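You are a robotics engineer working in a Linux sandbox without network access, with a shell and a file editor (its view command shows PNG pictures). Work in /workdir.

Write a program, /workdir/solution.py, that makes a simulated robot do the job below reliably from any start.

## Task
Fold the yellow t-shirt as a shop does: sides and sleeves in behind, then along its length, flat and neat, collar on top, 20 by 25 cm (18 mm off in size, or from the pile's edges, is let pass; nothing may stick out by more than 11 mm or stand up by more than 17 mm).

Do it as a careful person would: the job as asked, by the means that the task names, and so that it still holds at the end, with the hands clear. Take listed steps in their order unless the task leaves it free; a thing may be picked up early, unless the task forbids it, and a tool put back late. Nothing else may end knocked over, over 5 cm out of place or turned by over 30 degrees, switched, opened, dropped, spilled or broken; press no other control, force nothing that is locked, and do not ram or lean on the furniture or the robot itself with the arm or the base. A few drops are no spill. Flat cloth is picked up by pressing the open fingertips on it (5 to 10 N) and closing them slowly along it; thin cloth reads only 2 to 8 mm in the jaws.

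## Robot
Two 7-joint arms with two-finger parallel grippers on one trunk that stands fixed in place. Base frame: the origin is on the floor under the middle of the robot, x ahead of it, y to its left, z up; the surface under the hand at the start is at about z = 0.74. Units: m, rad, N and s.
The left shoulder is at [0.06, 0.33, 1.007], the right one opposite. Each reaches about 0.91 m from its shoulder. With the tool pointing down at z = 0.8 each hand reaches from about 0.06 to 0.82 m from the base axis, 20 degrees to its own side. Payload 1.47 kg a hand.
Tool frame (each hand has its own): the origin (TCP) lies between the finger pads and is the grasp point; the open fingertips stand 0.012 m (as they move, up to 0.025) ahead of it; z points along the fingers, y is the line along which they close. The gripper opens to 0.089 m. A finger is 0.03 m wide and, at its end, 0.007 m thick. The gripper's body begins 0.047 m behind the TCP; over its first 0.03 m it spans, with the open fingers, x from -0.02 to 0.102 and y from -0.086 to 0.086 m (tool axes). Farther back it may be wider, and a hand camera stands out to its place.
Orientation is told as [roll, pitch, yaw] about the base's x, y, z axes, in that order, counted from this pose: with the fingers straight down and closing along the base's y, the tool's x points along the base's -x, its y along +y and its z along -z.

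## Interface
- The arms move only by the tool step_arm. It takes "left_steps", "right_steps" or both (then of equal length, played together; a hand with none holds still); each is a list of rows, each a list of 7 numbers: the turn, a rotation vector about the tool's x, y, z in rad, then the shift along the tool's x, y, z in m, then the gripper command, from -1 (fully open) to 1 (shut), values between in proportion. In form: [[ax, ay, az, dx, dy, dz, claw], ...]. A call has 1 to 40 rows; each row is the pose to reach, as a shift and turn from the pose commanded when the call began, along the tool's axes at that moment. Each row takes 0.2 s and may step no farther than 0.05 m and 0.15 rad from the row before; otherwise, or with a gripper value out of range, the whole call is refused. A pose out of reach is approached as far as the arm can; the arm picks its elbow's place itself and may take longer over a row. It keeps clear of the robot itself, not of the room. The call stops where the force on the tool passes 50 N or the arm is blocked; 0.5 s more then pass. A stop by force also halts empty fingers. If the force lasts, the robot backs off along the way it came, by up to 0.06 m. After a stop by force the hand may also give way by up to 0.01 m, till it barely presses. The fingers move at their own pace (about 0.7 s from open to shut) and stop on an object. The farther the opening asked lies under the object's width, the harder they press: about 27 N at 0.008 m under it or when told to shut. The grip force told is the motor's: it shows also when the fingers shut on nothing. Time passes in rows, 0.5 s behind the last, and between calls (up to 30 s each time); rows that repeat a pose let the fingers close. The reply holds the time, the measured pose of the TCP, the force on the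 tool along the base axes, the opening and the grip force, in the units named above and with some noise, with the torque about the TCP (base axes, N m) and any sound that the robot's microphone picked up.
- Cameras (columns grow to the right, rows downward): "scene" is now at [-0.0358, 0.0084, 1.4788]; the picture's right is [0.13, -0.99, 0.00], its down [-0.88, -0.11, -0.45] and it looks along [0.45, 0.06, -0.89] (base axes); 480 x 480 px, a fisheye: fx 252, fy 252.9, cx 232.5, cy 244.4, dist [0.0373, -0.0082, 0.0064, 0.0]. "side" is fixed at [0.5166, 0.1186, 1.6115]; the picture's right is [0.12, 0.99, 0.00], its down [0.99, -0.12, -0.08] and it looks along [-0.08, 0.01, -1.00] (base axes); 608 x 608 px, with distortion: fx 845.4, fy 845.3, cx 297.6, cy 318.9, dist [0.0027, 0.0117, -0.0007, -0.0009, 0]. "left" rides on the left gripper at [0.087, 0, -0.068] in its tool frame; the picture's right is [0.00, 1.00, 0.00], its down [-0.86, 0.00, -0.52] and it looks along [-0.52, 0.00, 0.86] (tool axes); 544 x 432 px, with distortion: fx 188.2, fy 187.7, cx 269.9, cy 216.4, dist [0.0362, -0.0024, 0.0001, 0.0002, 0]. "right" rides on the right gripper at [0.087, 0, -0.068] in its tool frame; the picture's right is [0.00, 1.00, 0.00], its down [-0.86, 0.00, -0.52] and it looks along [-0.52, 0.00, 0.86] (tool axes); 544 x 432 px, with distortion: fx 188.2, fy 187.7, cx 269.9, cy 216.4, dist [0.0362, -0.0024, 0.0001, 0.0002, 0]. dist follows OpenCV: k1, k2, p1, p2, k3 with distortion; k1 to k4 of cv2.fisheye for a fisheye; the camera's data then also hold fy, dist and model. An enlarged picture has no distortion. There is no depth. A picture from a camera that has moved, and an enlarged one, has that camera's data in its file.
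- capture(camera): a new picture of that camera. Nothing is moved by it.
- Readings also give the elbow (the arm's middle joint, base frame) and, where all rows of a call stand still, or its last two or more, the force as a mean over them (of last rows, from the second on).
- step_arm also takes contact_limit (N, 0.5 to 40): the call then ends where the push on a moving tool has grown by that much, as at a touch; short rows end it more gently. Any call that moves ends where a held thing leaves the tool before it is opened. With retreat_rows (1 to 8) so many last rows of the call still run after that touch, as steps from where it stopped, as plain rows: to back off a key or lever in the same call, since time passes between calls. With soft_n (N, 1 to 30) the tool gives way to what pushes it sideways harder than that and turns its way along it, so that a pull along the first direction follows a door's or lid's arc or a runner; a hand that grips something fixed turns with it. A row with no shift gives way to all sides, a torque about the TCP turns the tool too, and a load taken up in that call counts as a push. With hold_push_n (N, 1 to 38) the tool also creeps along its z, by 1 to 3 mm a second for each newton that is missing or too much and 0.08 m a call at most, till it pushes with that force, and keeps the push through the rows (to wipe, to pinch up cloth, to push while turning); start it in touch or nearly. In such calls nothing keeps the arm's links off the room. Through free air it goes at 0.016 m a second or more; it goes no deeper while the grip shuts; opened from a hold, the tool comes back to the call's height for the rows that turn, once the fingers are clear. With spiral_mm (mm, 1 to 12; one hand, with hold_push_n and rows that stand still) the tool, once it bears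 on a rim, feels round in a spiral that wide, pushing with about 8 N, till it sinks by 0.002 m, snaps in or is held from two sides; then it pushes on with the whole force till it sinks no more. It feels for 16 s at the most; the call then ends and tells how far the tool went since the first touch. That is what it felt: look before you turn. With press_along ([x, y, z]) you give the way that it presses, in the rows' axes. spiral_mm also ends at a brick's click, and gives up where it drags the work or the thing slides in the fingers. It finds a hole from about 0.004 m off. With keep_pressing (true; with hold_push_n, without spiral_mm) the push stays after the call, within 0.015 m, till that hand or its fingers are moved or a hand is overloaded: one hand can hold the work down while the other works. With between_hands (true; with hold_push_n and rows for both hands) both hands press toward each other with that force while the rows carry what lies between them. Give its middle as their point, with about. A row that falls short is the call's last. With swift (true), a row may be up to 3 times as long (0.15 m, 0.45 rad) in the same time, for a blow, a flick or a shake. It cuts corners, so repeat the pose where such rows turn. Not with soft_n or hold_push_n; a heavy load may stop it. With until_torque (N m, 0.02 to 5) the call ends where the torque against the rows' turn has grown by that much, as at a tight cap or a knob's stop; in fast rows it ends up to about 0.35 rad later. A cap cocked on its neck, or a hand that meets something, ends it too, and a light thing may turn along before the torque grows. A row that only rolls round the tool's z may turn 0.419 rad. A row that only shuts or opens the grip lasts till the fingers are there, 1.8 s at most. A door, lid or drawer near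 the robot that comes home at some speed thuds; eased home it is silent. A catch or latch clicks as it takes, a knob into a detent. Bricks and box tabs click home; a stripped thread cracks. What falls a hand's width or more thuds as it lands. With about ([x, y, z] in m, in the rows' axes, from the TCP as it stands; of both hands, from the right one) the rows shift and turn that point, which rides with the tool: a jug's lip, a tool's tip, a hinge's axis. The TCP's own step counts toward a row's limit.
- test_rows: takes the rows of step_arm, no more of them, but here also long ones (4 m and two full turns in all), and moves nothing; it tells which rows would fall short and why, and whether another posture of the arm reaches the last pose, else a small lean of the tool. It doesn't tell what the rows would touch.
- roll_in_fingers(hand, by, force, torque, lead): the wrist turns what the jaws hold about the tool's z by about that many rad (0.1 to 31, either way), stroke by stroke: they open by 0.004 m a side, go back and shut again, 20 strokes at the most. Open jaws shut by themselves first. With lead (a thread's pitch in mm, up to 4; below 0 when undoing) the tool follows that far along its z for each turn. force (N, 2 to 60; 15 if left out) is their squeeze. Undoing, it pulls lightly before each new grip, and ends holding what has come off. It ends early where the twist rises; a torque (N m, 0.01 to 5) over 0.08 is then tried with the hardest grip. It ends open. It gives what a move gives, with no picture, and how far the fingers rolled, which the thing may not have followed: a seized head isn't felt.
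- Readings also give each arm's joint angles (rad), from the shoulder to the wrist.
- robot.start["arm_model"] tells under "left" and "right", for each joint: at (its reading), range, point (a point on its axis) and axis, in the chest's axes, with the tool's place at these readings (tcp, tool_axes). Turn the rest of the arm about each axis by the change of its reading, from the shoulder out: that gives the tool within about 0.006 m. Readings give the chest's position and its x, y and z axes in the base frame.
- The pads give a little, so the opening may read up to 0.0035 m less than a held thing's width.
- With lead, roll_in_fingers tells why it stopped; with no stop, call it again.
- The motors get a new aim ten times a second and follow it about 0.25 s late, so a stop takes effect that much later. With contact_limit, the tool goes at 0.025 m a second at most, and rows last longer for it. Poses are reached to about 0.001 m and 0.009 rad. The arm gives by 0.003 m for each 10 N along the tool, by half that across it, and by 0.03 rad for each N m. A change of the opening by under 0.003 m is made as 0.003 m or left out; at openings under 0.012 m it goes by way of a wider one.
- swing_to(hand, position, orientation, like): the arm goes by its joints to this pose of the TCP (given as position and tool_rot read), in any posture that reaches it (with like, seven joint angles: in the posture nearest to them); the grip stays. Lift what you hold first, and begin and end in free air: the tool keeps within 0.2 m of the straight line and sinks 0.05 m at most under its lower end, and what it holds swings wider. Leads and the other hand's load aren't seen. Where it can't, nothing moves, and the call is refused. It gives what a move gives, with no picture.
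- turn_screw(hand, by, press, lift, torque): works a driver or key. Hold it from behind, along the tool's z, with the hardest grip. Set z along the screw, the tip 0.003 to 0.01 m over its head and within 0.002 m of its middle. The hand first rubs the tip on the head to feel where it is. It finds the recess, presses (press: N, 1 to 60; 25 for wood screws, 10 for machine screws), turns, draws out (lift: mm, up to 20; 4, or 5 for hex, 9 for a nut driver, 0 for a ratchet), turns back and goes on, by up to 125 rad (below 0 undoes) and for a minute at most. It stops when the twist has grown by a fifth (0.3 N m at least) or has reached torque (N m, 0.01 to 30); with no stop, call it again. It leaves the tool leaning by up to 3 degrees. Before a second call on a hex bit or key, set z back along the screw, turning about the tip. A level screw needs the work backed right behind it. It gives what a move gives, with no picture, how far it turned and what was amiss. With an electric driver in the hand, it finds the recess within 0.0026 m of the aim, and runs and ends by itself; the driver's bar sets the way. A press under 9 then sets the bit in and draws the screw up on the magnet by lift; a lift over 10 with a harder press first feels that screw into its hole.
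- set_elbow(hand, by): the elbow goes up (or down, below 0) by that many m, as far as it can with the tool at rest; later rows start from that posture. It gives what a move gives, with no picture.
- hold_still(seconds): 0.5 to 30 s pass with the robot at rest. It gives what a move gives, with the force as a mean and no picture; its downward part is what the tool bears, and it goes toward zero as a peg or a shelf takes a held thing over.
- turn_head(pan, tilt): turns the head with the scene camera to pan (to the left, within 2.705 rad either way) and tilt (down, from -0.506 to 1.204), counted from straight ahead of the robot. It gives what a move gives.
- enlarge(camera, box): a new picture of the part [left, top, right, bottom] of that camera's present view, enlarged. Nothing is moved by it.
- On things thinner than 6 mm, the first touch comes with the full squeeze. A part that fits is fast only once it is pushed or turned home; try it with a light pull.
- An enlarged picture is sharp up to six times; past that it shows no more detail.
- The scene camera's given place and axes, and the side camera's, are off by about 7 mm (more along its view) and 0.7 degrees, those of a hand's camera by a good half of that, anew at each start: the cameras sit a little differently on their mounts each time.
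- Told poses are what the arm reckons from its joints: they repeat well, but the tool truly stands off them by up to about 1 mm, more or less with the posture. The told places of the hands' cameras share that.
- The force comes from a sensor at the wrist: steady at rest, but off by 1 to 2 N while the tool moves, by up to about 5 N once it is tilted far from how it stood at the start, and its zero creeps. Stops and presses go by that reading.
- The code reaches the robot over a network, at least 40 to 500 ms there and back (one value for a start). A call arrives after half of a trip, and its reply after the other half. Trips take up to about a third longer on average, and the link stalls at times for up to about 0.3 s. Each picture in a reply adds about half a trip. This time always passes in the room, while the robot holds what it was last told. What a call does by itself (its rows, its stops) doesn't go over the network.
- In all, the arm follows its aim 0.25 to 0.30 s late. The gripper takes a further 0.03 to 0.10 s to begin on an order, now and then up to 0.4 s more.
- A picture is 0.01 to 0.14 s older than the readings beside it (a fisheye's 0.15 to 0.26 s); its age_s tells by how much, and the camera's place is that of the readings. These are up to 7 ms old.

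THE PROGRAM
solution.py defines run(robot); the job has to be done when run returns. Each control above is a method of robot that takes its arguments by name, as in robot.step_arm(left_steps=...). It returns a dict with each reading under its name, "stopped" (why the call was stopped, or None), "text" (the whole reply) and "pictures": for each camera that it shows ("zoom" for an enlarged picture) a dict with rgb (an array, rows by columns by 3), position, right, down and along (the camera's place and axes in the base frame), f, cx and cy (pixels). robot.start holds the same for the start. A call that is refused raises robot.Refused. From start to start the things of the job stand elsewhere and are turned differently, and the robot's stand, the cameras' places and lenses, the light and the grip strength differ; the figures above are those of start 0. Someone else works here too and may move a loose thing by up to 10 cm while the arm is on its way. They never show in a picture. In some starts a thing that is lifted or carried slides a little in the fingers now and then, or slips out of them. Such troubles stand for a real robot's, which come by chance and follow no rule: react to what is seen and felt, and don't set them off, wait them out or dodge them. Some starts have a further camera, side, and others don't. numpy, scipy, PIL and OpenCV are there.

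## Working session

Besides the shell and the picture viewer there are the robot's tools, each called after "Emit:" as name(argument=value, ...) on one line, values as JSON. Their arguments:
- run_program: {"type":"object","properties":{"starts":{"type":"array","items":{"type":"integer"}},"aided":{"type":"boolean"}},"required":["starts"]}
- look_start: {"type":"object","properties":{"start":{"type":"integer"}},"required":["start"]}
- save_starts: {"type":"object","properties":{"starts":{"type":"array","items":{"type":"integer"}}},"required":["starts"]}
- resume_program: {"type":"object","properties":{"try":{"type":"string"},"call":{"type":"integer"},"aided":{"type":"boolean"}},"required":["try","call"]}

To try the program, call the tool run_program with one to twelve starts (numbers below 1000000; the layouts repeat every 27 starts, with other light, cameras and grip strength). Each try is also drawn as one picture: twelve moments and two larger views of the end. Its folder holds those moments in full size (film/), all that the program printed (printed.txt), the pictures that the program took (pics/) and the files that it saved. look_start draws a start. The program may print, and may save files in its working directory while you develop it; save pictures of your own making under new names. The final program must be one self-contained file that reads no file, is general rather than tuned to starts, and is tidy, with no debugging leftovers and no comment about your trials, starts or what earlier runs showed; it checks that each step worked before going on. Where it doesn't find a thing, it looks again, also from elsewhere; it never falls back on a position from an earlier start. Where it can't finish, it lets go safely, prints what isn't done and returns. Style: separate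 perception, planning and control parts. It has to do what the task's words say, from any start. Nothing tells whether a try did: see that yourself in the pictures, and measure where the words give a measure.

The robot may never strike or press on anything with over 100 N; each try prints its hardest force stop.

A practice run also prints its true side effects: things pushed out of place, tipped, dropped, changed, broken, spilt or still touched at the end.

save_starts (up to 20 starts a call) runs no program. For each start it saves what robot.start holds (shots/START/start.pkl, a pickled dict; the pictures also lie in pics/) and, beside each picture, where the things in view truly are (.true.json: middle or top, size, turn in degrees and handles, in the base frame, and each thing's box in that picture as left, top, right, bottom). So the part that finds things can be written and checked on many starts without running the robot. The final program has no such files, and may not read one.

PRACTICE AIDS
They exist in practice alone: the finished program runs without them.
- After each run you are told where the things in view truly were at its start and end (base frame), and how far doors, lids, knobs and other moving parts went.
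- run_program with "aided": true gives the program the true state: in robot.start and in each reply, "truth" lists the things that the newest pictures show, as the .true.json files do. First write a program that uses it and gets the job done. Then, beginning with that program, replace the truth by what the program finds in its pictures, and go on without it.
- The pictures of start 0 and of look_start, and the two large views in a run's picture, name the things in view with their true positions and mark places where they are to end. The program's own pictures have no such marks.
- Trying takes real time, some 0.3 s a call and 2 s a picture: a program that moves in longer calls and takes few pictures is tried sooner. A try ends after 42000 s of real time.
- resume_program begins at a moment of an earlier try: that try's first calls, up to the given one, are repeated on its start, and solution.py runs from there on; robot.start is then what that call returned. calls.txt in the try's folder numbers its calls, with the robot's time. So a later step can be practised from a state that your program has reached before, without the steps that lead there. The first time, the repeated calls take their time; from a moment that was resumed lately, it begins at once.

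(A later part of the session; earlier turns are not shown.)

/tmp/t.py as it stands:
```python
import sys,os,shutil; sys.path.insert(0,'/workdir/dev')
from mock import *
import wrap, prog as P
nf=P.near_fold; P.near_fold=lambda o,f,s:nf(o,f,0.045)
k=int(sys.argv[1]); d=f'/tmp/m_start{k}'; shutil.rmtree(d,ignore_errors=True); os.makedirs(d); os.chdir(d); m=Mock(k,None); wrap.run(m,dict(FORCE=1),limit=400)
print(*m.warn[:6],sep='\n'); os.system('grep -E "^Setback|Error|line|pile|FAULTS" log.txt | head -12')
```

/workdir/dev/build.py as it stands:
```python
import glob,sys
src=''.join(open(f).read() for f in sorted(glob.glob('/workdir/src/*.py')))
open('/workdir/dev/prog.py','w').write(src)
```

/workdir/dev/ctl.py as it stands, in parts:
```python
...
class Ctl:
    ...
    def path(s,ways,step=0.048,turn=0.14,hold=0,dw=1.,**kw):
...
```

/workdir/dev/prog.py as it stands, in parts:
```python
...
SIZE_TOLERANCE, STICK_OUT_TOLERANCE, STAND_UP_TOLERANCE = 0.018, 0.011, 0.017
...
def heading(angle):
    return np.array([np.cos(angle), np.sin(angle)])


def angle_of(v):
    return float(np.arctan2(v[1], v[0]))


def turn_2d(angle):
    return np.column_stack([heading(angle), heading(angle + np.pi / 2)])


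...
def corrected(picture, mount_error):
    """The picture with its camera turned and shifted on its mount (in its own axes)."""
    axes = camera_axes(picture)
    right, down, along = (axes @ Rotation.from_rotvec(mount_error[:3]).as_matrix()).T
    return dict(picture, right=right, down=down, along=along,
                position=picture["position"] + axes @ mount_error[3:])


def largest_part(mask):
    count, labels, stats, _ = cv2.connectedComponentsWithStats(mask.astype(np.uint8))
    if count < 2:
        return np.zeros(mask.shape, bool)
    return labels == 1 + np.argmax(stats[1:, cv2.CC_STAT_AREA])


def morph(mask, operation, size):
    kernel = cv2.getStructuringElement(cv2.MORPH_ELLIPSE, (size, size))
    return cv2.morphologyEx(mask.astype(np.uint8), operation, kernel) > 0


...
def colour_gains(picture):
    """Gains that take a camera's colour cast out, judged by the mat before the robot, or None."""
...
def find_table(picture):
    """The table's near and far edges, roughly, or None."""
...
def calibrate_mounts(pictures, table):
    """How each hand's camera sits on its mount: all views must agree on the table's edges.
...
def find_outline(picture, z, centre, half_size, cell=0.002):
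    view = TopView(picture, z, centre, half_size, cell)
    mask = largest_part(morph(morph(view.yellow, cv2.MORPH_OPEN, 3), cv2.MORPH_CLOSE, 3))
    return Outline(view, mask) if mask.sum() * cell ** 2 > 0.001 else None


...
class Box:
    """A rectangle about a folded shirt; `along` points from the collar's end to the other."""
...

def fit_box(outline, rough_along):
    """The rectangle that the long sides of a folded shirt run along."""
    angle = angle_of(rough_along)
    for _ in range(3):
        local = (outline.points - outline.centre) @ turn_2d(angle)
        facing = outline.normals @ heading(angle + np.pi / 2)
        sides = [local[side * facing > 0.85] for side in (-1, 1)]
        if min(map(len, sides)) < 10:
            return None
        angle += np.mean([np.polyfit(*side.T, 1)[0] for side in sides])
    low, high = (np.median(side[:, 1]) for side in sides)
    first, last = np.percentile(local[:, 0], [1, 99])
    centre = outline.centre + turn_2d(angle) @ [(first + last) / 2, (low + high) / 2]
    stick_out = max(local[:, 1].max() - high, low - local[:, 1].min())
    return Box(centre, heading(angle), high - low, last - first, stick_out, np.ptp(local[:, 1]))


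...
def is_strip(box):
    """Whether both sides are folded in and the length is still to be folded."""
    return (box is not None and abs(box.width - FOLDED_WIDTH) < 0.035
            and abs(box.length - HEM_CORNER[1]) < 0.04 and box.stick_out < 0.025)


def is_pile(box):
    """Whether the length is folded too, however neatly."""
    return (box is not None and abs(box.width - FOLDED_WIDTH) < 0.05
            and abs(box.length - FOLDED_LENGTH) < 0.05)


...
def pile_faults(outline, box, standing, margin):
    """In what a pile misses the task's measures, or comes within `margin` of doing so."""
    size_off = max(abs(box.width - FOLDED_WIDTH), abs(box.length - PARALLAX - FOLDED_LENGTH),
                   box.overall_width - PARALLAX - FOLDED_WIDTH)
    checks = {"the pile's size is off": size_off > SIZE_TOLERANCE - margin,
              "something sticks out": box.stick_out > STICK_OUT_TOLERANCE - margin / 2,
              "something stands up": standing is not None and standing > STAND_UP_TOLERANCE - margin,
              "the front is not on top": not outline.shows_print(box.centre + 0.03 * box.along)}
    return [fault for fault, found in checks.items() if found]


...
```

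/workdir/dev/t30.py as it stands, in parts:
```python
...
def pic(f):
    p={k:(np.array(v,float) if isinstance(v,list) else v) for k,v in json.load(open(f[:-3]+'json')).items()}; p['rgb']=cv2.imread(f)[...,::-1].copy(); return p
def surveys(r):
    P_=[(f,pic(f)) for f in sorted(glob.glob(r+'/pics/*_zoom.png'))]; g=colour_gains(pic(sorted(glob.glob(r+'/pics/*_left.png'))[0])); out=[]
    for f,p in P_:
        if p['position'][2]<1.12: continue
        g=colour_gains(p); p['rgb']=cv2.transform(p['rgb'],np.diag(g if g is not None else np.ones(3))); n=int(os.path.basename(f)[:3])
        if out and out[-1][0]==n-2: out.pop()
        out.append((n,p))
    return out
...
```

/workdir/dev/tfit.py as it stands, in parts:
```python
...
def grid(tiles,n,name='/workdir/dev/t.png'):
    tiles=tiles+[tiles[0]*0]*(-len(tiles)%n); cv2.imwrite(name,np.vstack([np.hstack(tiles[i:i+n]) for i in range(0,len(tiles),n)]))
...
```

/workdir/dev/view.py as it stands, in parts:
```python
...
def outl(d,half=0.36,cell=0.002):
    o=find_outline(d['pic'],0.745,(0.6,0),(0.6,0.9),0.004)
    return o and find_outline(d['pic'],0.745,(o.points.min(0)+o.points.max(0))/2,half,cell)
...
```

```bash
cd /workdir; cat dev/t29.py; sed -n '/^def stand_up/,/^def [a-z_]*(/p' src/*.py
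```

```text
"""Final piles of unaided runs: true-to-scale top view by stereo, smallest rectangle, heights."""
from view import *
import json
from itertools import combinations
from scipy.ndimage import median_filter
def pic(f):
    j=json.load(open(f[:-3]+'json')); j=j.get('camera',j) if isinstance(j.get('camera'),dict) else j
    p={k:(np.array(v,float) if isinstance(v,list) else v) for k,v in j.items()}; p['rgb']=cv2.imread(f)[...,::-1].copy(); return p
T=[]; sz=int(sys.argv[1]); cell=0.001
for r in sorted(glob.glob(f'/workdir/runs/{sys.argv[3]}_start*')):
    P_=[pic(f) for f in sorted(glob.glob(r+'/pics/*_zoom.png'))[-3:]]
    o=find_outline(P_[2],0.76,P_[2]['position'][:2]+[0.04,0],0.2); c=o.centre; L=np.arange(-0.009,0.07,0.001); S=[]; Y=[]; R=[]
    for l in L:
        V=[TopView(p,0.74+l,c,0.165,cell) for p in P_]; g=[grain(v) for v in V]
        S.append(np.min([blur(a*b,5)/np.sqrt(blur(a*a,5)*blur(b*b,5)+1e-12) for a,b in combinations(g,2)],0)); Y.append(np.all([v.yellow for v in V],0)); R.append(V[2].rgb)
    S=np.array(S); Y=np.array(Y); k=median_filter(S.argmax(0),7); ok=largest_part(morph(np.take_along_axis(Y,k[None],0)[0]&(S.max(0)>0.3),cv2.MORPH_OPEN,3)); H=L[k]; h=H[ok]*1e3; med=np.median(h)
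    hull=largest_part(morph(morph(Y[np.searchsorted(L,med/1e3-0.009)],cv2.MORPH_OPEN,3),cv2.MORPH_CLOSE,5)); (_,_),(a,b),_=cv2.minAreaRect(np.argwhere(hull).astype(np.float32))
    print(r[-8:],'enclosing rectangle %.0f x %.0f mm'%(min(a,b),max(a,b)),'| top: median %.0f, 99.9%% +%.0f, max +%.0f'%(med,np.percentile(h,99.9)-med,h.max()-med))
    rgb=R[np.searchsorted(L,med/1e3-0.004)]; rgb=cv2.convertScaleAbs(rgb,alpha=205/np.percentile(rgb[...,0],90))
    for im in (rgb[...,::-1],cv2.applyColorMap(np.clip((H-med/1e3+0.025)*5000,0,255).astype(np.uint8),cv2.COLORMAP_TURBO)*ok[...,None]):
        im=cv2.resize(np.ascontiguousarray(im[::-1,::-1]),(sz,sz)); cv2.putText(im,r[-8:],(3,14),0,0.5,(0,255,0),1); T.append(im)
grid(T,int(sys.argv[2]))
def stand_up(pictures, table_z, centre):
    """How far a pile's highest spot lies over the middle level of its top, or None.

    Each spot lies at the level at which the grain agrees best between the pictures."""
    levels, scores, cloth = np.arange(-0.009, 0.075, 0.001), [], []
    for level in levels:
        views = [TopView(picture, table_z + level, centre, 0.17, 0.0015) for picture in pictures]
        scores.append(np.min([blur(a * b, 4) / np.sqrt(blur(a * a, 4) * blur(b * b, 4) + 1e-12)
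                              for a, b in combinations(map(grain, views), 2)], axis=0))
        cloth.append(np.all([view.yellow for view in views], axis=0))
    best = np.argmax(scores, axis=0)
    found = np.take_along_axis(np.array(cloth), best[None], 0)[0] & (np.max(scores, axis=0) > 0.4)
    heights = median_filter(levels[best], 5)[largest_part(morph(found, cv2.MORPH_OPEN, 3))]
    return np.percentile(heights, 99.9) - np.median(heights) if len(heights) > 5000 else None


# ======================================================================================
# Planning
# ======================================================================================
# A pose is [x, y, z, yaw, lean x, lean y, opening]. x, y, z lie midway between the
# fingertips. At yaw 0 the fingers close along y and the camera is on the far side. The
# lean is the level direction in which the fingers point, times their angle from plumb.

YAW, LEAN, OPENING = 3, slice(4, 6), 6
FULL_OPENING, PINCH_OPENING = 0.089, 0.045
PINCH_TILT = 0.06  # brings the outer finger down on the table while the inner one is on cloth
FINGERS_DOWN = np.diag([1.0, -1.0, -1.0])
CAMERA_IN_TOOL = np.array([0.087, 0.0, -0.068])
WRIST_REACH, MOST_LEAN = 0.63, 0.95
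FLAP_LEAN, NEAR_HAND_LEAN, END_LEAN = 0.35, 0.6, (0.17, 0.5)


def tool_axes(pose):
```

```bash
cd /workdir/dev; cat t30.py | head -30; ls ../runs/017_start156/pics | tail -14; sed -n '/def from_above/,/^    def /p' ../src/*.py; sed -n '/^def find_outline/,/^def [a-z_]*(/p' ../src/*.py
```

```text
from view import *
import json
def pic(f):
    p={k:(np.array(v,float) if isinstance(v,list) else v) for k,v in json.load(open(f[:-3]+'json')).items()}; p['rgb']=cv2.imread(f)[...,::-1].copy(); return p
def surveys(r):
    P_=[(f,pic(f)) for f in sorted(glob.glob(r+'/pics/*_zoom.png'))]; g=colour_gains(pic(sorted(glob.glob(r+'/pics/*_left.png'))[0])); out=[]
    for f,p in P_:
        if p['position'][2]<1.12: continue
        g=colour_gains(p); p['rgb']=cv2.transform(p['rgb'],np.diag(g if g is not None else np.ones(3))); n=int(os.path.basename(f)[:3])
        if out and out[-1][0]==n-2: out.pop()
        out.append((n,p))
    return out
if __name__=='__main__':
    T=[]; sz=int(sys.argv[1]); n=int(sys.argv[2])
    for k in sys.argv[4].split(','):
        row=[]
        for m,p in surveys(f'/workdir/runs/{sys.argv[3]}_start{k}')[int(sys.argv[5]):]:
            o=outl({'pic':p},0.34,0.002); ft=fit_pattern(o); im=np.ascontiguousarray(cv2.resize(o.view.rgb[::-1,::-1,::-1],(sz,sz),interpolation=cv2.INTER_AREA)); cv2.putText(im,f'{k}/{m} m{ft.matched.mean():.2f}' if ft else k,(3,12),0,0.42,(0,255,0),1); row.append(im)
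        T+=row+[np.zeros((sz,sz,3),np.uint8)]*(-len(row)%n)
    grid(T,n)
386_left.json
386_left.png
387_right.json
387_right.png
394_scene.json
394_scene.png
396_zoom.json
396_zoom.png
398_zoom.json
398_zoom.png
400_zoom.json
400_zoom.png
402_zoom.json
402_zoom.png
    def from_above(self, hand, centre, z):
        return find_outline(self.enlarged(hand, (95, 10, 445, 288)), z, centre, 0.42)

    def grain_picture(self, hand):
def find_outline(picture, z, centre, half_size, cell=0.002):
    view = TopView(picture, z, centre, half_size, cell)
    mask = largest_part(morph(morph(view.yellow, cv2.MORPH_OPEN, 3), cv2.MORPH_CLOSE, 3))
    return Outline(view, mask) if mask.sum() * cell ** 2 > 0.001 else None


# The shirt's pattern: u across from its middle, v along from the top of the collar.
HALF_PATTERN = np.array([(0.0, 0.017), (0.053, 0.0), (0.063, 0.012), (0.165, 0.057), (0.26, 0.126),
                         (0.207, 0.205), (0.17, 0.195), (0.168, 0.464), (0.0, 0.464)])
PRINT_MIDDLE = (0.0, 0.16)
SHOULDER, SLEEVE_TIP, HEM_CORNER = HALF_PATTERN[[3, 4, 7]]
PATTERN, PATTERN_NORMALS = resample(np.vstack([HALF_PATTERN, HALF_PATTERN[-2:0:-1] * [-1, 1]]), 0.008)


@dataclass
class Fit:
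    """The pattern laid over an outline, and which of its points the outline bears out."""
    angle: float
    origin: np.ndarray
    matched: np.ndarray

    def direction(self, uv):
        return np.asarray(uv, float) @ turn_2d(self.angle).T

    def place(self, uv):
        return self.origin + self.direction(uv)

    def local(self, xy):
        return (np.asarray(xy) - self.origin) @ turn_2d(self.angle)

    @property
    def far_side(self):
        """The sign of u on the side away from the robot."""
        return 1 if np.cos(self.angle) > 0 else -1

    def share(self, side, u_range, v_range):
        """How much of that stretch of the pattern's border is borne out."""
        u, v = PATTERN[:, 0] * side, PATTERN[:, 1]
        part = (u_range[0] <= u) & (u <= u_range[1]) & (v_range[0] <= v) & (v <= v_range[1])
        return self.matched[part].mean()


def refine_fit(points, normals, angle, origin):
```

```bash
cd /workdir/dev; cat > t32.py <<'E'
from t30 import *
T=[]
for k in sys.argv[2].split(','):
    m,p=surveys(f'/workdir/runs/{sys.argv[1]}_start{k}')[-1]
    o=outl({'pic':p},0.34,0.002); o=find_outline(p,0.745,o.centre,0.2)
    b=fit_box(o,np.array([0.,1.])); print(k,m,p['position'].round(3),o.centre.round(3),b)
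    im=np.ascontiguousarray(o.view.rgb[...,::-1]).copy(); im=cv2.resize(im,None,fx=3,fy=3)
    mk=cv2.resize(largest_part(morph(morph(o.view.yellow,cv2.MORPH_OPEN,3),cv2.MORPH_CLOSE,3)).astype(np.uint8),None,fx=3,fy=3,interpolation=cv2.INTER_NEAREST)
    cv2.drawContours(im,cv2.findContours(mk,cv2.RETR_EXTERNAL,cv2.CHAIN_APPROX_NONE)[0],-1,(0,0,255),1)
    T.append(np.ascontiguousarray(im[::-1,::-1]))
grid(T,3)
E
python t32.py 017 156,161,153
```

```text
156 396 [ 0.5   -0.056  1.259] [ 0.494 -0.063] Box(centre=array([ 0.49488741, -0.06699015]), along=array([0.00377403, 0.99999288]), width=np.float64(0.20627413857305493), length=np.float64(0.24439484417724833), stick_out=np.float64(0.004495072436765862), overall_width=np.float64(0.21250293443820498))
161 396 [ 0.508 -0.068  1.258] [ 0.488 -0.076] Box(centre=array([ 0.48833863, -0.08507293]), along=array([0.04186699, 0.99912319]), width=np.float64(0.20853551915839752), length=np.float64(0.261799797812954), stick_out=np.float64(0.010250342446391822), overall_width=np.float64(0.2238898178128857))
153 394 [ 0.481 -0.072  1.26 ] [ 0.484 -0.079] Box(centre=array([ 0.48556352, -0.08430382]), along=array([-0.05504121,  0.99848408]), width=np.float64(0.19924892592785293), length=np.float64(0.2563284899452001), stick_out=np.float64(0.003605373521651953), overall_width=np.float64(0.20626325244624782))
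```

View /workdir/dev/t.png

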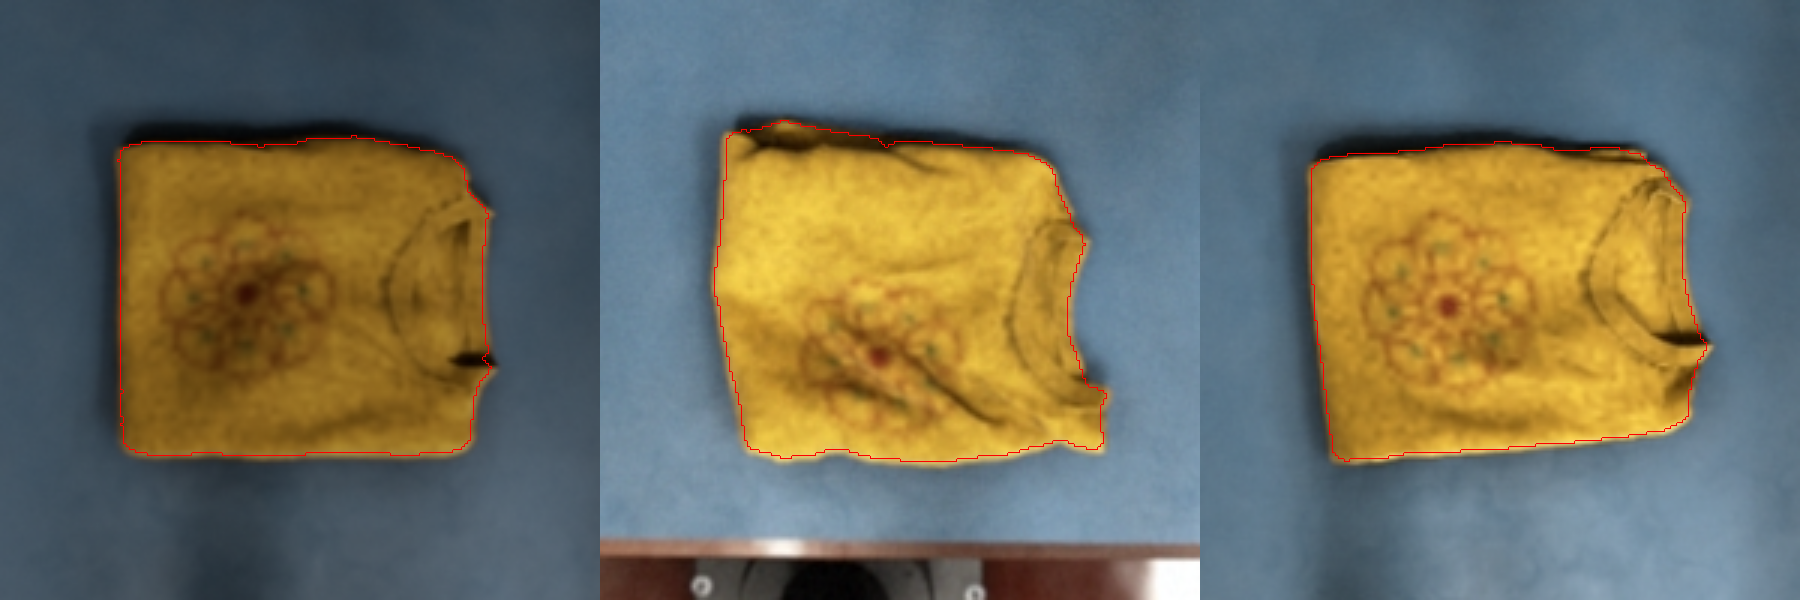

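```bash
cd /workdir; sed -n '/^class Eyes/,/^def /p' src/*.py | head -90; sed -n '/^def colour_gains/,/^def [a-z_]*(/p' src/*.py; sed -n '/^class TopView/,/^def [a-z_]*(/p' src/*.py; grep -n "def yellow" -A14 src/*.py | head -40
```

```text
class Eyes:
    """Takes pictures and turns them into outlines."""

    def __init__(self, robot):
        self.robot = robot
        self.mounts = {}
        self.gains = {}

    def rectified(self, camera, picture):
        """The picture without its camera's colour cast and mounting error."""
        if self.gains.get(camera) is None:
            self.gains[camera] = colour_gains(picture)
        if self.gains[camera] is not None:
            picture = dict(picture, rgb=cv2.transform(picture["rgb"], np.diag(self.gains[camera])))
        return corrected(picture, self.mounts.get(camera, np.zeros(6)))

    def picture(self, camera):
        return self.rectified(camera, self.robot.capture(camera=camera)["pictures"][camera])

    def enlarged(self, camera, box):
        return self.rectified(camera, self.robot.enlarge(camera=camera, box=list(box))["pictures"]["zoom"])

    def from_head(self, table):
        centre = ((table.near + table.far) / 2, 0.0)
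        return find_outline(self.picture("scene"), table.z + 0.01, centre, (0.5, 0.9), cell=0.003)

    def from_above(self, hand, centre, z):
        return find_outline(self.enlarged(hand, (95, 10, 445, 288)), z, centre, 0.42)

    def grain_picture(self, hand):
        return self.enlarged(hand, (130, 35, 410, 280))

    def close_up(self, hand, centre, z):
        return find_outline(self.picture(hand), z, centre, 0.11, cell=0.001)


# ======================================================================================
# The job
# ======================================================================================

class Folder:
    """Looks at the shirt, does the step that its state calls for, and looks again."""
    MOST_STEPS, MOST_FLIPS = 50, 4
    FUSSY_UNTIL, LAST_FRESH_START, MOST_SECONDS = 520, 720, 1120
    TAUT_EASE = 0.005
    TRAIL_TWIST = -0.8  # turns the hanging shirt so that it comes down on its flat side
    FOLD_X = 0.41  # where the held side of the shirt is laid down
    STRIP_WIDTH, SIDE_ARC = 0.191, 0.65  # the strip comes out wider by the round of its fold
    SLEEVE_EXTRA, COLLAR_SPREAD = 0.005, 0.004  # keep the collar's end from narrowing
    OVERHANG, LENGTH_ARC = 0.064, 0.08  # the collar lies beyond the hem to make up the length

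    def __init__(self, robot):
        self.robot = robot
        self.arms = Arms(robot)
        self.eyes = Eyes(robot)
        self.table = None
        self.along = None  # from the collar to the hem, once the shirt lies face down
        self.flips_left = self.MOST_FLIPS  # before the shirt is drawn out afresh
        self.openings = 0
        self.alarms = 0  # how often in a row a close look has disagreed with the survey

    # ---- getting ready and looking

    def go_home(self):
        first, second = sorted(HANDS, key=lambda hand: -SIDE[hand] * self.arms.pose[hand][1])
        done = self.arms.swing(first, park_pose(first))
        self.arms.swing(second, park_pose(second))
        if not done:
            self.arms.swing(first, park_pose(first))
        self.arms.park()

    def search_with_head(self, find):
        for pan, tilt in ((0.0, 0.9), (0.5, 0.9), (-0.5, 0.9), (0.0, 1.2), (0.0, 0.6)):
            self.robot.turn_head(pan=pan, tilt=tilt)
            found = find()
            if found is not None:
                return found
        raise Setback("the table or the shirt is not to be seen")

    def prepare(self):
        """Finds the table, feels its height and calibrates the hands' cameras on its edges."""
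        self.go_home()
        table = self.search_with_head(lambda: find_table(self.eyes.picture("scene")))
        heap = self.search_with_head(lambda: self.eyes.from_head(table))
        x = max(table.near + 0.1, 0.42)
        hand = "right" if heap.centre[1] > 0 else "left"
        table.z = self.arms.feel_table(hand, (x, 0.36 * SIDE[hand])) or table.z
        pictures = []
        for ahead, height, yaw, lean in ((0.08, 0.33, 1.2, 0.0), (0.0, 0.15, 1.2, 0.0), (0.0, 0.15, 0.0, 0.3),
                                         (0.0, 0.15, -1.2, 0.0), (0.08, 0.33, -1.2, 0.0), (0.08, 0.36, 0.0, 0.5)):
def colour_gains(picture):
    """Gains that take a camera's colour cast out, judged by the mat before the robot, or None."""
    colours = TopView(picture, NOMINAL_TABLE_Z, (0.62, 0.0), (0.14, 0.42), cell=0.004).rgb.reshape(-1, 3)
    red, _, blue = colours.T.astype(float)
    bare = (blue > 0.85 * red) & (blue > 40)
    if bare.sum() < 500:
        return None
    gains = MAT_COLOUR / np.median(colours[bare], axis=0)
    return np.clip(gains / gains[1], 0.8, 1.25)


@dataclass
class Table:
    near: float
    far: float
    z: float = NOMINAL_TABLE_Z


def find_table(picture):
class TopView:
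    """A picture redrawn as a map of a level plane: rows run along x, columns along y."""

    def __init__(self, picture, z, centre, half_size, cell=0.002):
        self.cell = cell
        self.origin = np.asarray(centre[:2], float) - half_size
        rows, columns = np.broadcast_to(2 * np.asarray(half_size) / cell, 2).astype(int)
        xy = self.place(np.moveaxis(np.indices((rows, columns)), 0, -1))
        pixels = project(picture, np.dstack([xy, np.full((rows, columns), z)])).astype(np.float32)
        self.rgb = cv2.remap(picture["rgb"], pixels, None, cv2.INTER_LINEAR)
        red, green, blue = np.moveaxis(blur(self.rgb, 0.8), -1, 0)
        total = red + green + blue + 20
        self.yellow = ((green - blue) / total > 0.16) & (green > 0.5 * red) & (total > 90)
        self.blueness = (blue - red) / total
        self.mat = (self.blueness > 0.04) & (total > 130)

    def place(self, cells):
        return self.origin + np.asarray(cells, float) * self.cell

    def sample(self, layer, points):
        cells = np.round((np.asarray(points) - self.origin) / self.cell).astype(int)
        cells = np.clip(cells, 0, np.array(layer.shape) - 1)
        return layer[cells[..., 0], cells[..., 1]]


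MAT_COLOUR = np.array([0.76, 1.0, 1.18])


def colour_gains(picture):
```

```bash
cd /workdir/dev; cat > t33.py <<'E'
from t30 import *
T=[]
for k in sys.argv[2].split(','):
    r=f'/workdir/runs/{sys.argv[1]}_start{k}'
    S=[pic(f) for f in sorted(glob.glob(r+'/pics/*_scene.png'))]
    F=sorted(glob.glob(r+'/pics/*_left.png')+glob.glob(r+'/pics/*_right.png')); F=[f for f in F if int(os.path.basename(f)[:3])>0][:12]
    print([os.path.basename(f) for f in F])
    g={}; P=[]
    for f in F:
        h=os.path.basename(f)[4:-4]; p=pic(f)
        if g.get(h) is None: g[h]=colour_gains(p)
        p['rgb']=cv2.transform(p['rgb'],np.diag(g[h])); P.append((h,p))
    print(g)
    s=S[1]; s['rgb']=cv2.transform(s['rgb'],np.diag(colour_gains(s))); tb=find_table(s); tb.z=0.74
    mounts,tb=calibrate_mounts(P,tb); print({h:np.round(m,4) for h,m in mounts.items()},tb)
    f=sorted(glob.glob(r+'/pics/*_zoom.png'))[-4]
    for h in ('left','right'):
        p=pic(f); p['rgb']=cv2.transform(p['rgb'],np.diag(g[h])); p=corrected(p,mounts[h])
        o=find_outline(p,0.745,p['position'][:2],0.2)
        b=fit_box(o,np.array([0.,1.])); print(k,h,b)
        im=np.ascontiguousarray(o.view.rgb[...,::-1]).copy(); im=cv2.resize(im,None,fx=3,fy=3)
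        mk=cv2.resize(largest_part(morph(morph(o.view.yellow,cv2.MORPH_OPEN,3),cv2.MORPH_CLOSE,3)).astype(np.uint8),None,fx=3,fy=3,interpolation=cv2.INTER_NEAREST)
        cv2.drawContours(im,cv2.findContours(mk,cv2.RETR_EXTERNAL,cv2.CHAIN_APPROX_NONE)[0],-1,(0,0,255),1)
        T.append(np.ascontiguousarray(im[::-1,::-1]))
grid(T,2)
E
python t33.py 017 156; tail -12 ../runs/017_start156/calls.txt
```

```text
['013_left.png', '015_right.png', '017_left.png', '018_right.png', '020_left.png', '022_right.png', '024_left.png', '025_right.png', '028_left.png', '029_right.png', '031_left.png', '032_right.png']
{'left': array([1.01012658, 1.        , 0.98333333]), 'right': array([1.00377358, 1.        , 1.00731707])}
{'left': array([-0.0068, -0.0024,  0.0029,  0.0021,  0.0034,  0.0032]), 'right': array([-0.0054,  0.0045,  0.0062,  0.0009,  0.0049, -0.0001])} Table(near=np.float64(0.22191533304129743), far=np.float64(0.8984297332877246), z=0.74)
156 left Box(centre=array([ 0.48624547, -0.06430301]), along=array([0.10526426, 0.99444429]), width=np.float64(0.20351901301856345), length=np.float64(0.2533640125168654), stick_out=np.float64(0.010654764716965623), overall_width=np.float64(0.22328778741199584))
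156 right Box(centre=array([ 0.48535078, -0.06847867]), along=array([0.09505859, 0.99547168]), width=np.float64(0.20393659819665083), length=np.float64(0.2550900938807208), stick_out=np.float64(0.009439877631317733), overall_width=np.float64(0.22279466643469137))
352 736.5 s step_arm
353 741.4 s step_arm
354 741.5 s capture
355 745.2 s step_arm
356 745.3 s enlarge
357 747.1 s step_arm
358 747.2 s enlarge
359 748.5 s step_arm
360 748.6 s enlarge
361 750.5 s step_arm
362 750.6 s enlarge
363 755.3 s step_arm
```

View /workdir/dev/t.png

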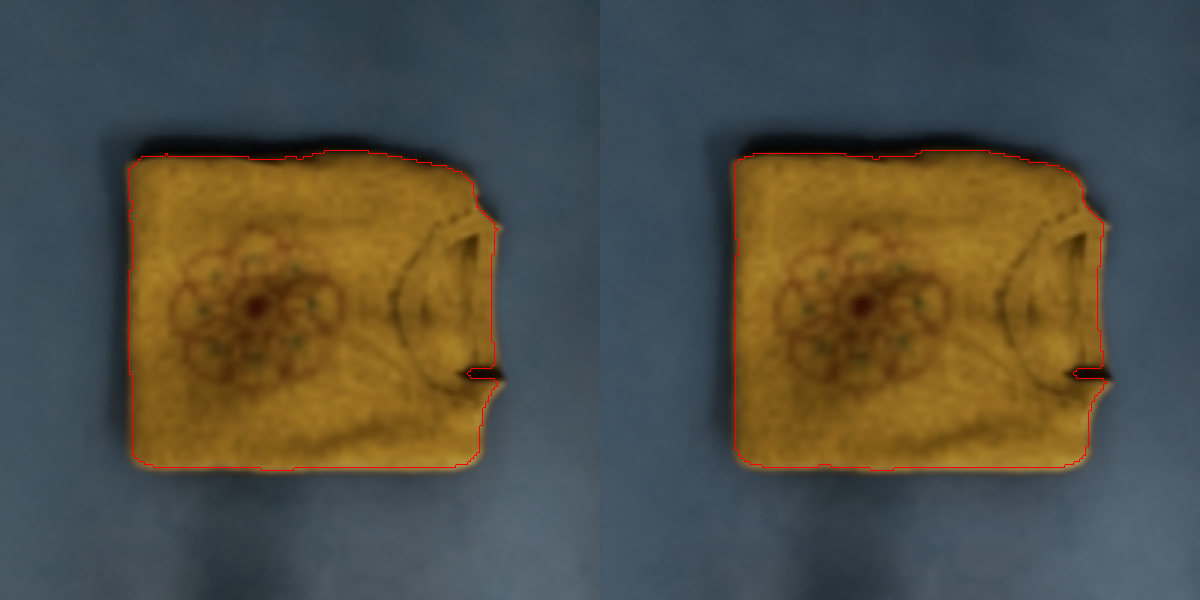

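```bash
cd /workdir/dev; grep -n "def is_pile" -A8 ../src/*.py; grep -n "def is_strip" -A8 ../src/*.py; cat > t34.py <<'E'
from t30 import *
from scipy.stats import theilslopes
def fb(outline, rough_along, mode):
    angle = angle_of(rough_along)
    for _ in range(3):
        local = (outline.points - outline.centre) @ turn_2d(angle)
        facing = outline.normals @ heading(angle + np.pi / 2)
        sides = [local[(side * facing > 0.85) & (side * local[:, 1] > mode)] for side in (-1, 1)]
        if min(map(len, sides)) < 10:
            return None
        angle += np.mean([np.polyfit(*side.T, 1)[0] for side in sides])
    low, high = (np.median(side[:, 1]) for side in sides)
    first, last = np.percentile(local[:, 0], [1, 99])
    centre = outline.centre + turn_2d(angle) @ [(first + last) / 2, (low + high) / 2]
    stick_out = max(local[:, 1].max() - high, low - local[:, 1].min())
    return Box(centre, heading(angle), high - low, last - first, stick_out, np.ptp(local[:, 1]))
for r in sorted(glob.glob('/workdir/runs/01[67]_start*')):
    for m,p in surveys(r):
        o=outl({'pic':p},0.34,0.002)
        B=[fb(o,np.array([0.,1.]),md) for md in (-1,0.075)]
        kind=['P' if is_pile(b) else 'S' if is_strip(b) else '-' for b in B]
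        if kind==['-','-']: continue
        f=lambda b:'None' if b is None else '%.3f w%.0f l%.0f s%.0f o%.0f'%(angle_of(b.along)-np.pi/2,b.width*1e3,b.length*1e3,b.stick_out*1e3,b.overall_width*1e3)
        d=abs(angle_of(B[0].along)-angle_of(B[1].along)) if None not in B else 9
        print(r[-3:],m,''.join(kind),f(B[0]),'|',f(B[1]),'<<<' if d>0.012 else '')
E
python t34.py
```

```text
../src/e_grips.py:150:def is_pile(box):
../src/e_grips.py-151-    """Whether the length is folded too, however neatly."""
../src/e_grips.py-152-    return (box is not None and abs(box.width - FOLDED_WIDTH) < 0.05
../src/e_grips.py-153-            and abs(box.length - FOLDED_LENGTH) < 0.05)
../src/e_grips.py-154-
../src/e_grips.py-155-
../src/e_grips.py-156-PARALLAX = 0.005  # by which a pile's raised ends look farther apart from above than they are
../src/e_grips.py-157-
../src/e_grips.py-158-
../src/e_grips.py:144:def is_strip(box):
../src/e_grips.py-145-    """Whether both sides are folded in and the length is still to be folded."""
../src/e_grips.py-146-    return (box is not None and abs(box.width - FOLDED_WIDTH) < 0.035
../src/e_grips.py-147-            and abs(box.length - HEM_CORNER[1]) < 0.04 and box.stick_out < 0.025)
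../src/e_grips.py-148-
../src/e_grips.py-149-
../src/e_grips.py-150-def is_pile(box):
../src/e_grips.py-151-    """Whether the length is folded too, however neatly."""
../src/e_grips.py-152-    return (box is not None and abs(box.width - FOLDED_WIDTH) < 0.05
141 36 -P 0.041 w94 l283 s89 o235 | -0.337 w191 l261 s8 o205 <<<
141 117 SS 0.006 w192 l483 s5 o199 | 0.006 w192 l483 s5 o199 
141 131 PP 0.029 w207 l258 s3 o213 | 0.029 w207 l258 s3 o213 
142 37 -P 0.156 w101 l280 s83 o231 | -0.223 w189 l258 s7 o201 <<<
142 48 -S 0.279 w136 l505 s45 o195 | 0.056 w176 l501 s17 o204 <<<
142 119 SS -0.018 w196 l487 s4 o203 | -0.018 w196 l487 s4 o203 
142 134 PP -0.024 w206 l257 s5 o214 | -0.024 w206 l257 s5 o214 
142 199 -S 0.029 w136 l488 s24 o177 | -0.046 w168 l487 s5 o177 <<<
142 298 SS 0.018 w189 l478 s5 o200 | 0.018 w189 l478 s5 o200 
142 310 PP -0.021 w208 l253 s8 o218 | -0.021 w208 l253 s8 o218 
142 325 -S 0.012 w136 l482 s25 o172 | -0.021 w167 l484 s4 o173 <<<
142 381 SS 0.039 w188 l476 s5 o195 | 0.039 w188 l476 s5 o195 
142 394 PP 0.058 w204 l240 s6 o213 | 0.058 w204 l240 s6 o213 
143 37 -P 0.102 w123 l278 s66 o221 | -0.158 w189 l260 s7 o203 <<<
143 117 SS -0.026 w189 l488 s3 o195 | -0.026 w189 l488 s3 o195 
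143 131 PP 0.020 w201 l265 s6 o211 | 0.020 w201 l265 s6 o211 
144 115 SS 0.023 w192 l477 s4 o198 | 0.023 w192 l477 s4 o198 
144 129 PP 0.058 w207 l250 s6 o217 | 0.058 w207 l250 s6 o217 
144 206 SS 0.022 w189 l482 s3 o196 | 0.022 w189 l482 s3 o196 
144 219 PP 0.053 w204 l260 s6 o215 | 0.053 w204 l260 s6 o215 
144 300 SS 0.041 w192 l498 s5 o201 | 0.041 w192 l498 s5 o201 
144 312 PP 0.036 w194 l261 s6 o202 | 0.036 w194 l261 s6 o202 
145 38 -P -0.207 w81 l282 s84 o242 | -0.190 w208 l282 s17 o242 <<<
145 104 SS 0.030 w185 l469 s4 o192 | 0.030 w185 l469 s4 o192 
145 119 PP 0.038 w191 l251 s6 o200 | 0.038 w191 l251 s6 o200 
146 37 -P -0.071 w97 l284 s83 o237 | 0.057 w211 l282 s16 o242 <<<
146 121 SS -0.007 w200 l489 s5 o208 | -0.007 w200 l489 s5 o208 
146 135 PP 0.013 w218 l256 s4 o225 | 0.013 w218 l256 s4 o225 
146 231 -S 0.154 w139 l494 s28 o187 | 0.037 w183 l498 s7 o196 <<<
146 374 SS 0.011 w198 l474 s3 o205 | 0.011 w198 l474 s3 o205 
146 390 PP -0.045 w216 l250 s6 o225 | -0.045 w216 l250 s6 o225 
147 36 PP -0.200 w172 l234 s22 o210 | -0.101 w174 l240 s20 o208 <<<
147 239 SS 0.027 w188 l491 s4 o194 | 0.027 w188 l491 s4 o194 
147 253 PP 0.023 w200 l254 s3 o205 | 0.023 w200 l254 s3 o205 
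147 271 -S -0.013 w157 l490 s31 o201 | -0.073 w166 l489 s22 o199 <<<
147 318 SS 0.127 w224 l459 s17 o249 | 0.120 w224 l460 s18 o249 
147 445 SS -0.010 w190 l495 s3 o196 | -0.010 w190 l495 s3 o196 
147 458 PP -0.056 w198 l251 s6 o209 | -0.056 w198 l251 s6 o209 
148 37 -P -0.021 w96 l279 s76 o237 | -0.032 w207 l280 s16 o237 
148 116 SS -0.021 w192 l493 s4 o199 | -0.021 w192 l493 s4 o199 
148 130 PP -0.001 w200 l258 s4 o204 | -0.001 w200 l258 s4 o204 
149 37 -P 0.096 w92 l285 s90 o236 | -0.312 w192 l263 s6 o204 <<<
149 117 SS 0.017 w192 l493 s6 o201 | 0.017 w192 l493 s6 o201 
149 131 PP 0.043 w204 l257 s3 o210 | 0.043 w204 l257 s3 o210 
149 215 SS 0.021 w193 l497 s3 o198 | 0.021 w193 l497 s3 o198 
149 228 PP 0.070 w204 l251 s6 o214 | 0.070 w204 l251 s6 o214 
150 37 -P -0.053 w89 l280 s86 o234 | 0.017 w204 l279 s17 o237 <<<
150 119 SS -0.019 w189 l480 s4 o197 | -0.019 w189 l480 s4 o197 
150 135 PP -0.002 w204 l235 s2 o206 | -0.002 w204 l235 s2 o206 
151 37 -P 0.176 w111 l273 s71 o219 | -0.113 w187 l255 s7 o198 <<<
151 48 -S 0.024 w116 l495 s56 o181 | -0.182 w179 l480 s12 o197 <<<
151 117 SS -0.029 w188 l481 s5 o197 | -0.029 w188 l481 s5 o197 
151 131 PP -0.035 w194 l251 s4 o201 | -0.035 w194 l251 s4 o201 
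152 37 -P -0.127 w98 l284 s79 o243 | -0.055 w210 l282 s19 o245 <<<
152 118 SS -0.008 w194 l494 s3 o199 | -0.008 w194 l494 s3 o199 
152 134 PP 0.011 w201 l252 s3 o206 | 0.011 w201 l252 s3 o206 
153 37 -P 0.037 w89 l282 s90 o236 | 0.130 w208 l281 s18 o240 <<<
153 117 SS -0.005 w187 l476 s3 o192 | -0.005 w187 l476 s3 o192 
153 131 PP 0.040 w206 l250 s3 o211 | 0.040 w206 l250 s3 o211 
153 240 SS -0.020 w194 l468 s4 o201 | -0.020 w194 l468 s4 o201 
153 253 PP 0.013 w202 l253 s6 o213 | 0.013 w202 l253 s6 o213 
153 324 -S -0.116 w147 l483 s84 o240 | 0.021 w200 l484 s23 o242 <<<
153 382 SS 0.035 w194 l496 s3 o200 | 0.035 w194 l496 s3 o200 
153 394 PP 0.057 w199 l256 s4 o206 | 0.057 w199 l256 s4 o206 
154 37 -P 0.096 w94 l277 s85 o228 | -0.273 w188 l258 s6 o199 <<<
154 117 SS -0.014 w187 l482 s4 o195 | -0.014 w187 l482 s4 o195 
154 131 PP 0.024 w198 l247 s4 o205 | 0.024 w198 l247 s4 o205 
155 37 -P -0.173 w96 l282 s74 o241 | -0.130 w210 l281 s16 o241 <<<
155 118 SS -0.023 w186 l480 s3 o191 | -0.023 w186 l480 s3 o191 
155 132 PP 0.000 w197 l251 s7 o206 | 0.000 w197 l251 s7 o206 
155 192 SS 0.027 w194 l484 s6 o203 | 0.027 w194 l484 s6 o203 
155 205 PP 0.062 w206 l262 s4 o213 | 0.062 w206 l262 s4 o213 
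156 37 -P -0.121 w90 l285 s90 o235 | 0.011 w211 l284 s16 o240 <<<
156 118 SS -0.004 w190 l483 s4 o197 | -0.004 w190 l483 s4 o197 
156 132 PP 0.033 w199 l255 s8 o210 | 0.014 w199 l256 s6 o209 <<<
156 151 -S 0.280 w151 l489 s59 o223 | -0.013 w213 l482 s8 o223 <<<
156 254 SS 0.043 w198 l480 s3 o204 | 0.043 w198 l480 s3 o204 
156 268 PP 0.038 w205 l240 s12 o223 | 0.135 w207 l239 s5 o215 <<<
156 285 PP 0.049 w204 l243 s10 o221 | 0.139 w206 l239 s6 o215 <<<
156 294 -S -0.212 w160 l470 s43 o209 | -0.047 w206 l479 s9 o222 <<<
156 384 SS 0.017 w195 l480 s4 o201 | 0.017 w195 l480 s4 o201 
156 396 PP -0.089 w203 l254 s10 o223 | -0.007 w205 l245 s5 o213 <<<
157 36 -P 0.030 w120 l275 s67 o219 | -0.179 w189 l259 s8 o202 <<<
157 116 SS 0.003 w186 l475 s4 o193 | 0.003 w186 l475 s4 o193 
157 130 PP 0.020 w195 l259 s6 o205 | 0.020 w195 l259 s6 o205 
157 210 SS 0.011 w188 l474 s3 o193 | 0.011 w188 l474 s3 o193 
157 223 PP 0.008 w198 l254 s5 o206 | 0.009 w198 l254 s5 o206 
158 37 -P 0.187 w114 l279 s75 o225 | -0.191 w190 l259 s7 o202 <<<
158 117 SS -0.015 w195 l484 s4 o201 | -0.015 w195 l484 s4 o201 
158 132 PP 0.046 w209 l251 s4 o216 | 0.046 w209 l251 s4 o216 
159 37 -P -0.056 w92 l284 s85 o238 | 0.036 w207 l282 s17 o241 <<<
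159 116 SS -0.006 w188 l484 s3 o193 | -0.006 w188 l484 s3 o193 
159 130 PP 0.017 w197 l251 s5 o205 | 0.024 w197 l251 s6 o205 
159 233 SS 0.046 w192 l496 s3 o198 | 0.032 w190 l495 s4 o197 <<<
159 247 PP 0.009 w197 l263 s5 o206 | 0.009 w197 l263 s5 o206 
160 37 -P -0.220 w94 l282 s81 o238 | -0.078 w211 l279 s15 o241 <<<
160 116 SS -0.018 w190 l488 s5 o197 | -0.018 w190 l488 s5 o197 
160 132 PP 0.032 w194 l256 s4 o202 | 0.032 w194 l256 s4 o202 
160 151 -S 0.055 w128 l499 s32 o175 | -0.155 w178 l483 s11 o198 <<<
160 212 SS -0.012 w194 l487 s4 o201 | -0.012 w194 l487 s4 o201 
160 226 PP 0.046 w204 l259 s4 o211 | 0.046 w204 l259 s4 o211 
160 300 SS -0.037 w190 l490 s5 o198 | -0.037 w190 l490 s5 o198 
160 312 PP -0.042 w200 l252 s5 o209 | -0.042 w200 l252 s5 o209 
161 118 SS -0.003 w190 l488 s5 o196 | -0.003 w190 l488 s5 o196 
161 132 PP -0.026 w204 l259 s4 o210 | -0.026 w204 l259 s4 o210 
161 150 -P -0.032 w147 l209 s13 o171 | 0.208 w157 l212 s6 o165 <<<
161 280 -S -0.056 w125 l489 s48 o221 | -0.296 w215 l479 s12 o231 <<<
161 384 SS 0.012 w197 l468 s7 o208 | 0.012 w197 l468 s7 o208 
161 396 PP -0.042 w208 l262 s10 o223 | -0.042 w208 l262 s10 o223 
162 116 SS 0.023 w191 l490 s5 o199 | 0.023 w191 l490 s5 o199 
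162 130 PP 0.051 w204 l255 s3 o210 | 0.051 w204 l255 s3 o210 
162 146 -S -0.014 w128 l507 s40 o185 | -0.056 w173 l504 s11 o188 <<<
162 191 SS 0.018 w196 l490 s4 o202 | 0.018 w196 l490 s4 o202 
162 204 PP 0.026 w210 l252 s5 o217 | 0.026 w210 l252 s5 o217 
162 280 SS -0.010 w190 l488 s4 o196 | -0.010 w190 l488 s4 o196 
162 294 PP -0.000 w200 l251 s3 o206 | -0.000 w200 l251 s3 o206 
164 36 -P -0.092 w94 l280 s76 o239 | -0.073 w207 l279 s18 o240 <<<
164 117 SS -0.037 w195 l466 s8 o208 | -0.037 w195 l466 s8 o208 
164 131 PP 0.008 w208 l239 s5 o216 | 0.008 w208 l239 s5 o216 
164 210 SS 0.003 w191 l481 s6 o199 | 0.003 w191 l481 s6 o199 
164 223 PP 0.018 w207 l256 s4 o214 | 0.018 w207 l256 s4 o214 
165 36 -P 0.283 w129 l270 s58 o213 | -0.003 w185 l253 s8 o200 <<<
165 151 SS -0.010 w188 l475 s3 o194 | -0.010 w188 l475 s3 o194 
165 165 PP -0.016 w203 l257 s4 o211 | -0.016 w203 l257 s4 o211 
```

```bash
cd /workdir/dev; python - <<'E'
s=open('t34.py').read()
s=s.replace("""        sides = [local[(side * facing > 0.85) & (side * local[:, 1] > mode)] for side in (-1, 1)]
        if min(map(len, sides)) < 10:
            return None
""","""        sides = [local[side * facing > 0.85] for side in (-1, 1)]
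        if min(map(len, sides)) < 10:
            return None
        sides = [side[np.abs(side[:, 1] - np.median(side[:, 1])) < mode] for side in sides]
        if min(map(len, sides)) < 10:
            return None
""").replace("(-1,0.075)","(9,0.025)").replace("        print(r[-3:]","        if d>0.005 or kind[0]!=kind[1]: print(r[-3:]")
open('t34.py','w').write(s)
E
python t34.py
```

```text
142 175 -S -0.112 w176 l478 s27 o220 | -0.152 w181 l477 s24 o217 <<<
146 182 -S -0.170 w221 l473 s27 o268 | -0.160 w228 l472 s20 o267 
147 36 PP -0.200 w172 l234 s22 o210 | -0.105 w171 l238 s23 o209 <<<
147 318 SS 0.127 w224 l459 s17 o249 | 0.112 w225 l460 s22 o251 <<<
156 132 PP 0.033 w199 l255 s8 o210 | 0.014 w199 l256 s6 o209 <<<
156 151 -S 0.280 w151 l489 s59 o223 | -0.003 w210 l483 s10 o222 <<<
156 268 PP 0.038 w205 l240 s12 o223 | 0.135 w207 l239 s5 o215 <<<
156 285 PP 0.049 w204 l243 s10 o221 | 0.139 w206 l239 s6 o215 <<<
156 294 -S -0.212 w160 l470 s43 o209 | -0.061 w196 l479 s17 o219 <<<
156 396 PP -0.089 w203 l254 s10 o223 | -0.007 w205 l245 s5 o213 <<<
159 130 PP 0.017 w197 l251 s5 o205 | 0.024 w197 l251 s6 o205 
159 233 SS 0.046 w192 l496 s3 o198 | 0.032 w190 l495 s4 o197 <<<
161 150 -P -0.032 w147 l209 s13 o171 | 0.217 w156 l212 s7 o166 <<<
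165 36 -P 0.283 w129 l270 s58 o213 | -0.149 w168 l233 s23 o207 <<<
```

```bash
cd /workdir; cp solution.py dev/solution_017.py; python - <<'E'
import re,glob
def sub(a,b):
    hits=[f for f in glob.glob('src/*.py') if a in open(f).read()]
    assert len(hits)==1,(a,hits)
    s=open(hits[0]).read(); assert s.count(a)==1; open(hits[0],'w').write(s.replace(a,b))
sub("""        sides = [local[side * facing > 0.85] for side in (-1, 1)]
        if min(map(len, sides)) < 10:
""","""        sides = [in_line(local[side * facing > 0.85]) for side in (-1, 1)]
        if min(map(len, sides)) < 10:
""")
sub("""def fit_box(outline, rough_along):
""","""def in_line(side):
    \"\"\"A side's points without those that lie far off it, such as the edges of a shadow.\"\"\"
    return side[np.abs(side[:, 1] - np.median(side[:, 1])) < 0.025] if len(side) else side


def fit_box(outline, rough_along):
""")
sub("standing > STAND_UP_TOLERANCE - margin,","standing > STAND_UP_TOLERANCE - margin / 2,")
sub("= 520, 720, 1120","= 520, 880, 1120")
E
python dev/build.py; diff dev/prog.py solution.py; cd dev; cat mm.sh; ls /tmp/t.py
```

```text
380,384d379
< def in_line(side):
<     """A side's points without those that lie far off it, such as the edges of a shadow."""
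<     return side[np.abs(side[:, 1] - np.median(side[:, 1])) < 0.025] if len(side) else side
< 
< 
391c386
<         sides = [in_line(local[side * facing > 0.85]) for side in (-1, 1)]
---
>         sides = [local[side * facing > 0.85] for side in (-1, 1)]
810c805
<               "something stands up": standing is not None and standing > STAND_UP_TOLERANCE - margin / 2,
---
>               "something stands up": standing is not None and standing > STAND_UP_TOLERANCE - margin,
999c994
<     FUSSY_UNTIL, LAST_FRESH_START, MOST_SECONDS = 520, 880, 1120
---
>     FUSSY_UNTIL, LAST_FRESH_START, MOST_SECONDS = 520, 720, 1120
#!/bin/bash
# run the mock on the given starts, two at a time
printf '%s\n' "$@" | xargs -P2 -I{} sh -c 'python /workdir/dev/tmock.py {} None "${VAR:-dict()}" | grep -v "^$" | cut -c1-170 | grep -v "^near" | head -${N:-4} | sed "s/^/{}: /"'
/tmp/t.py
```

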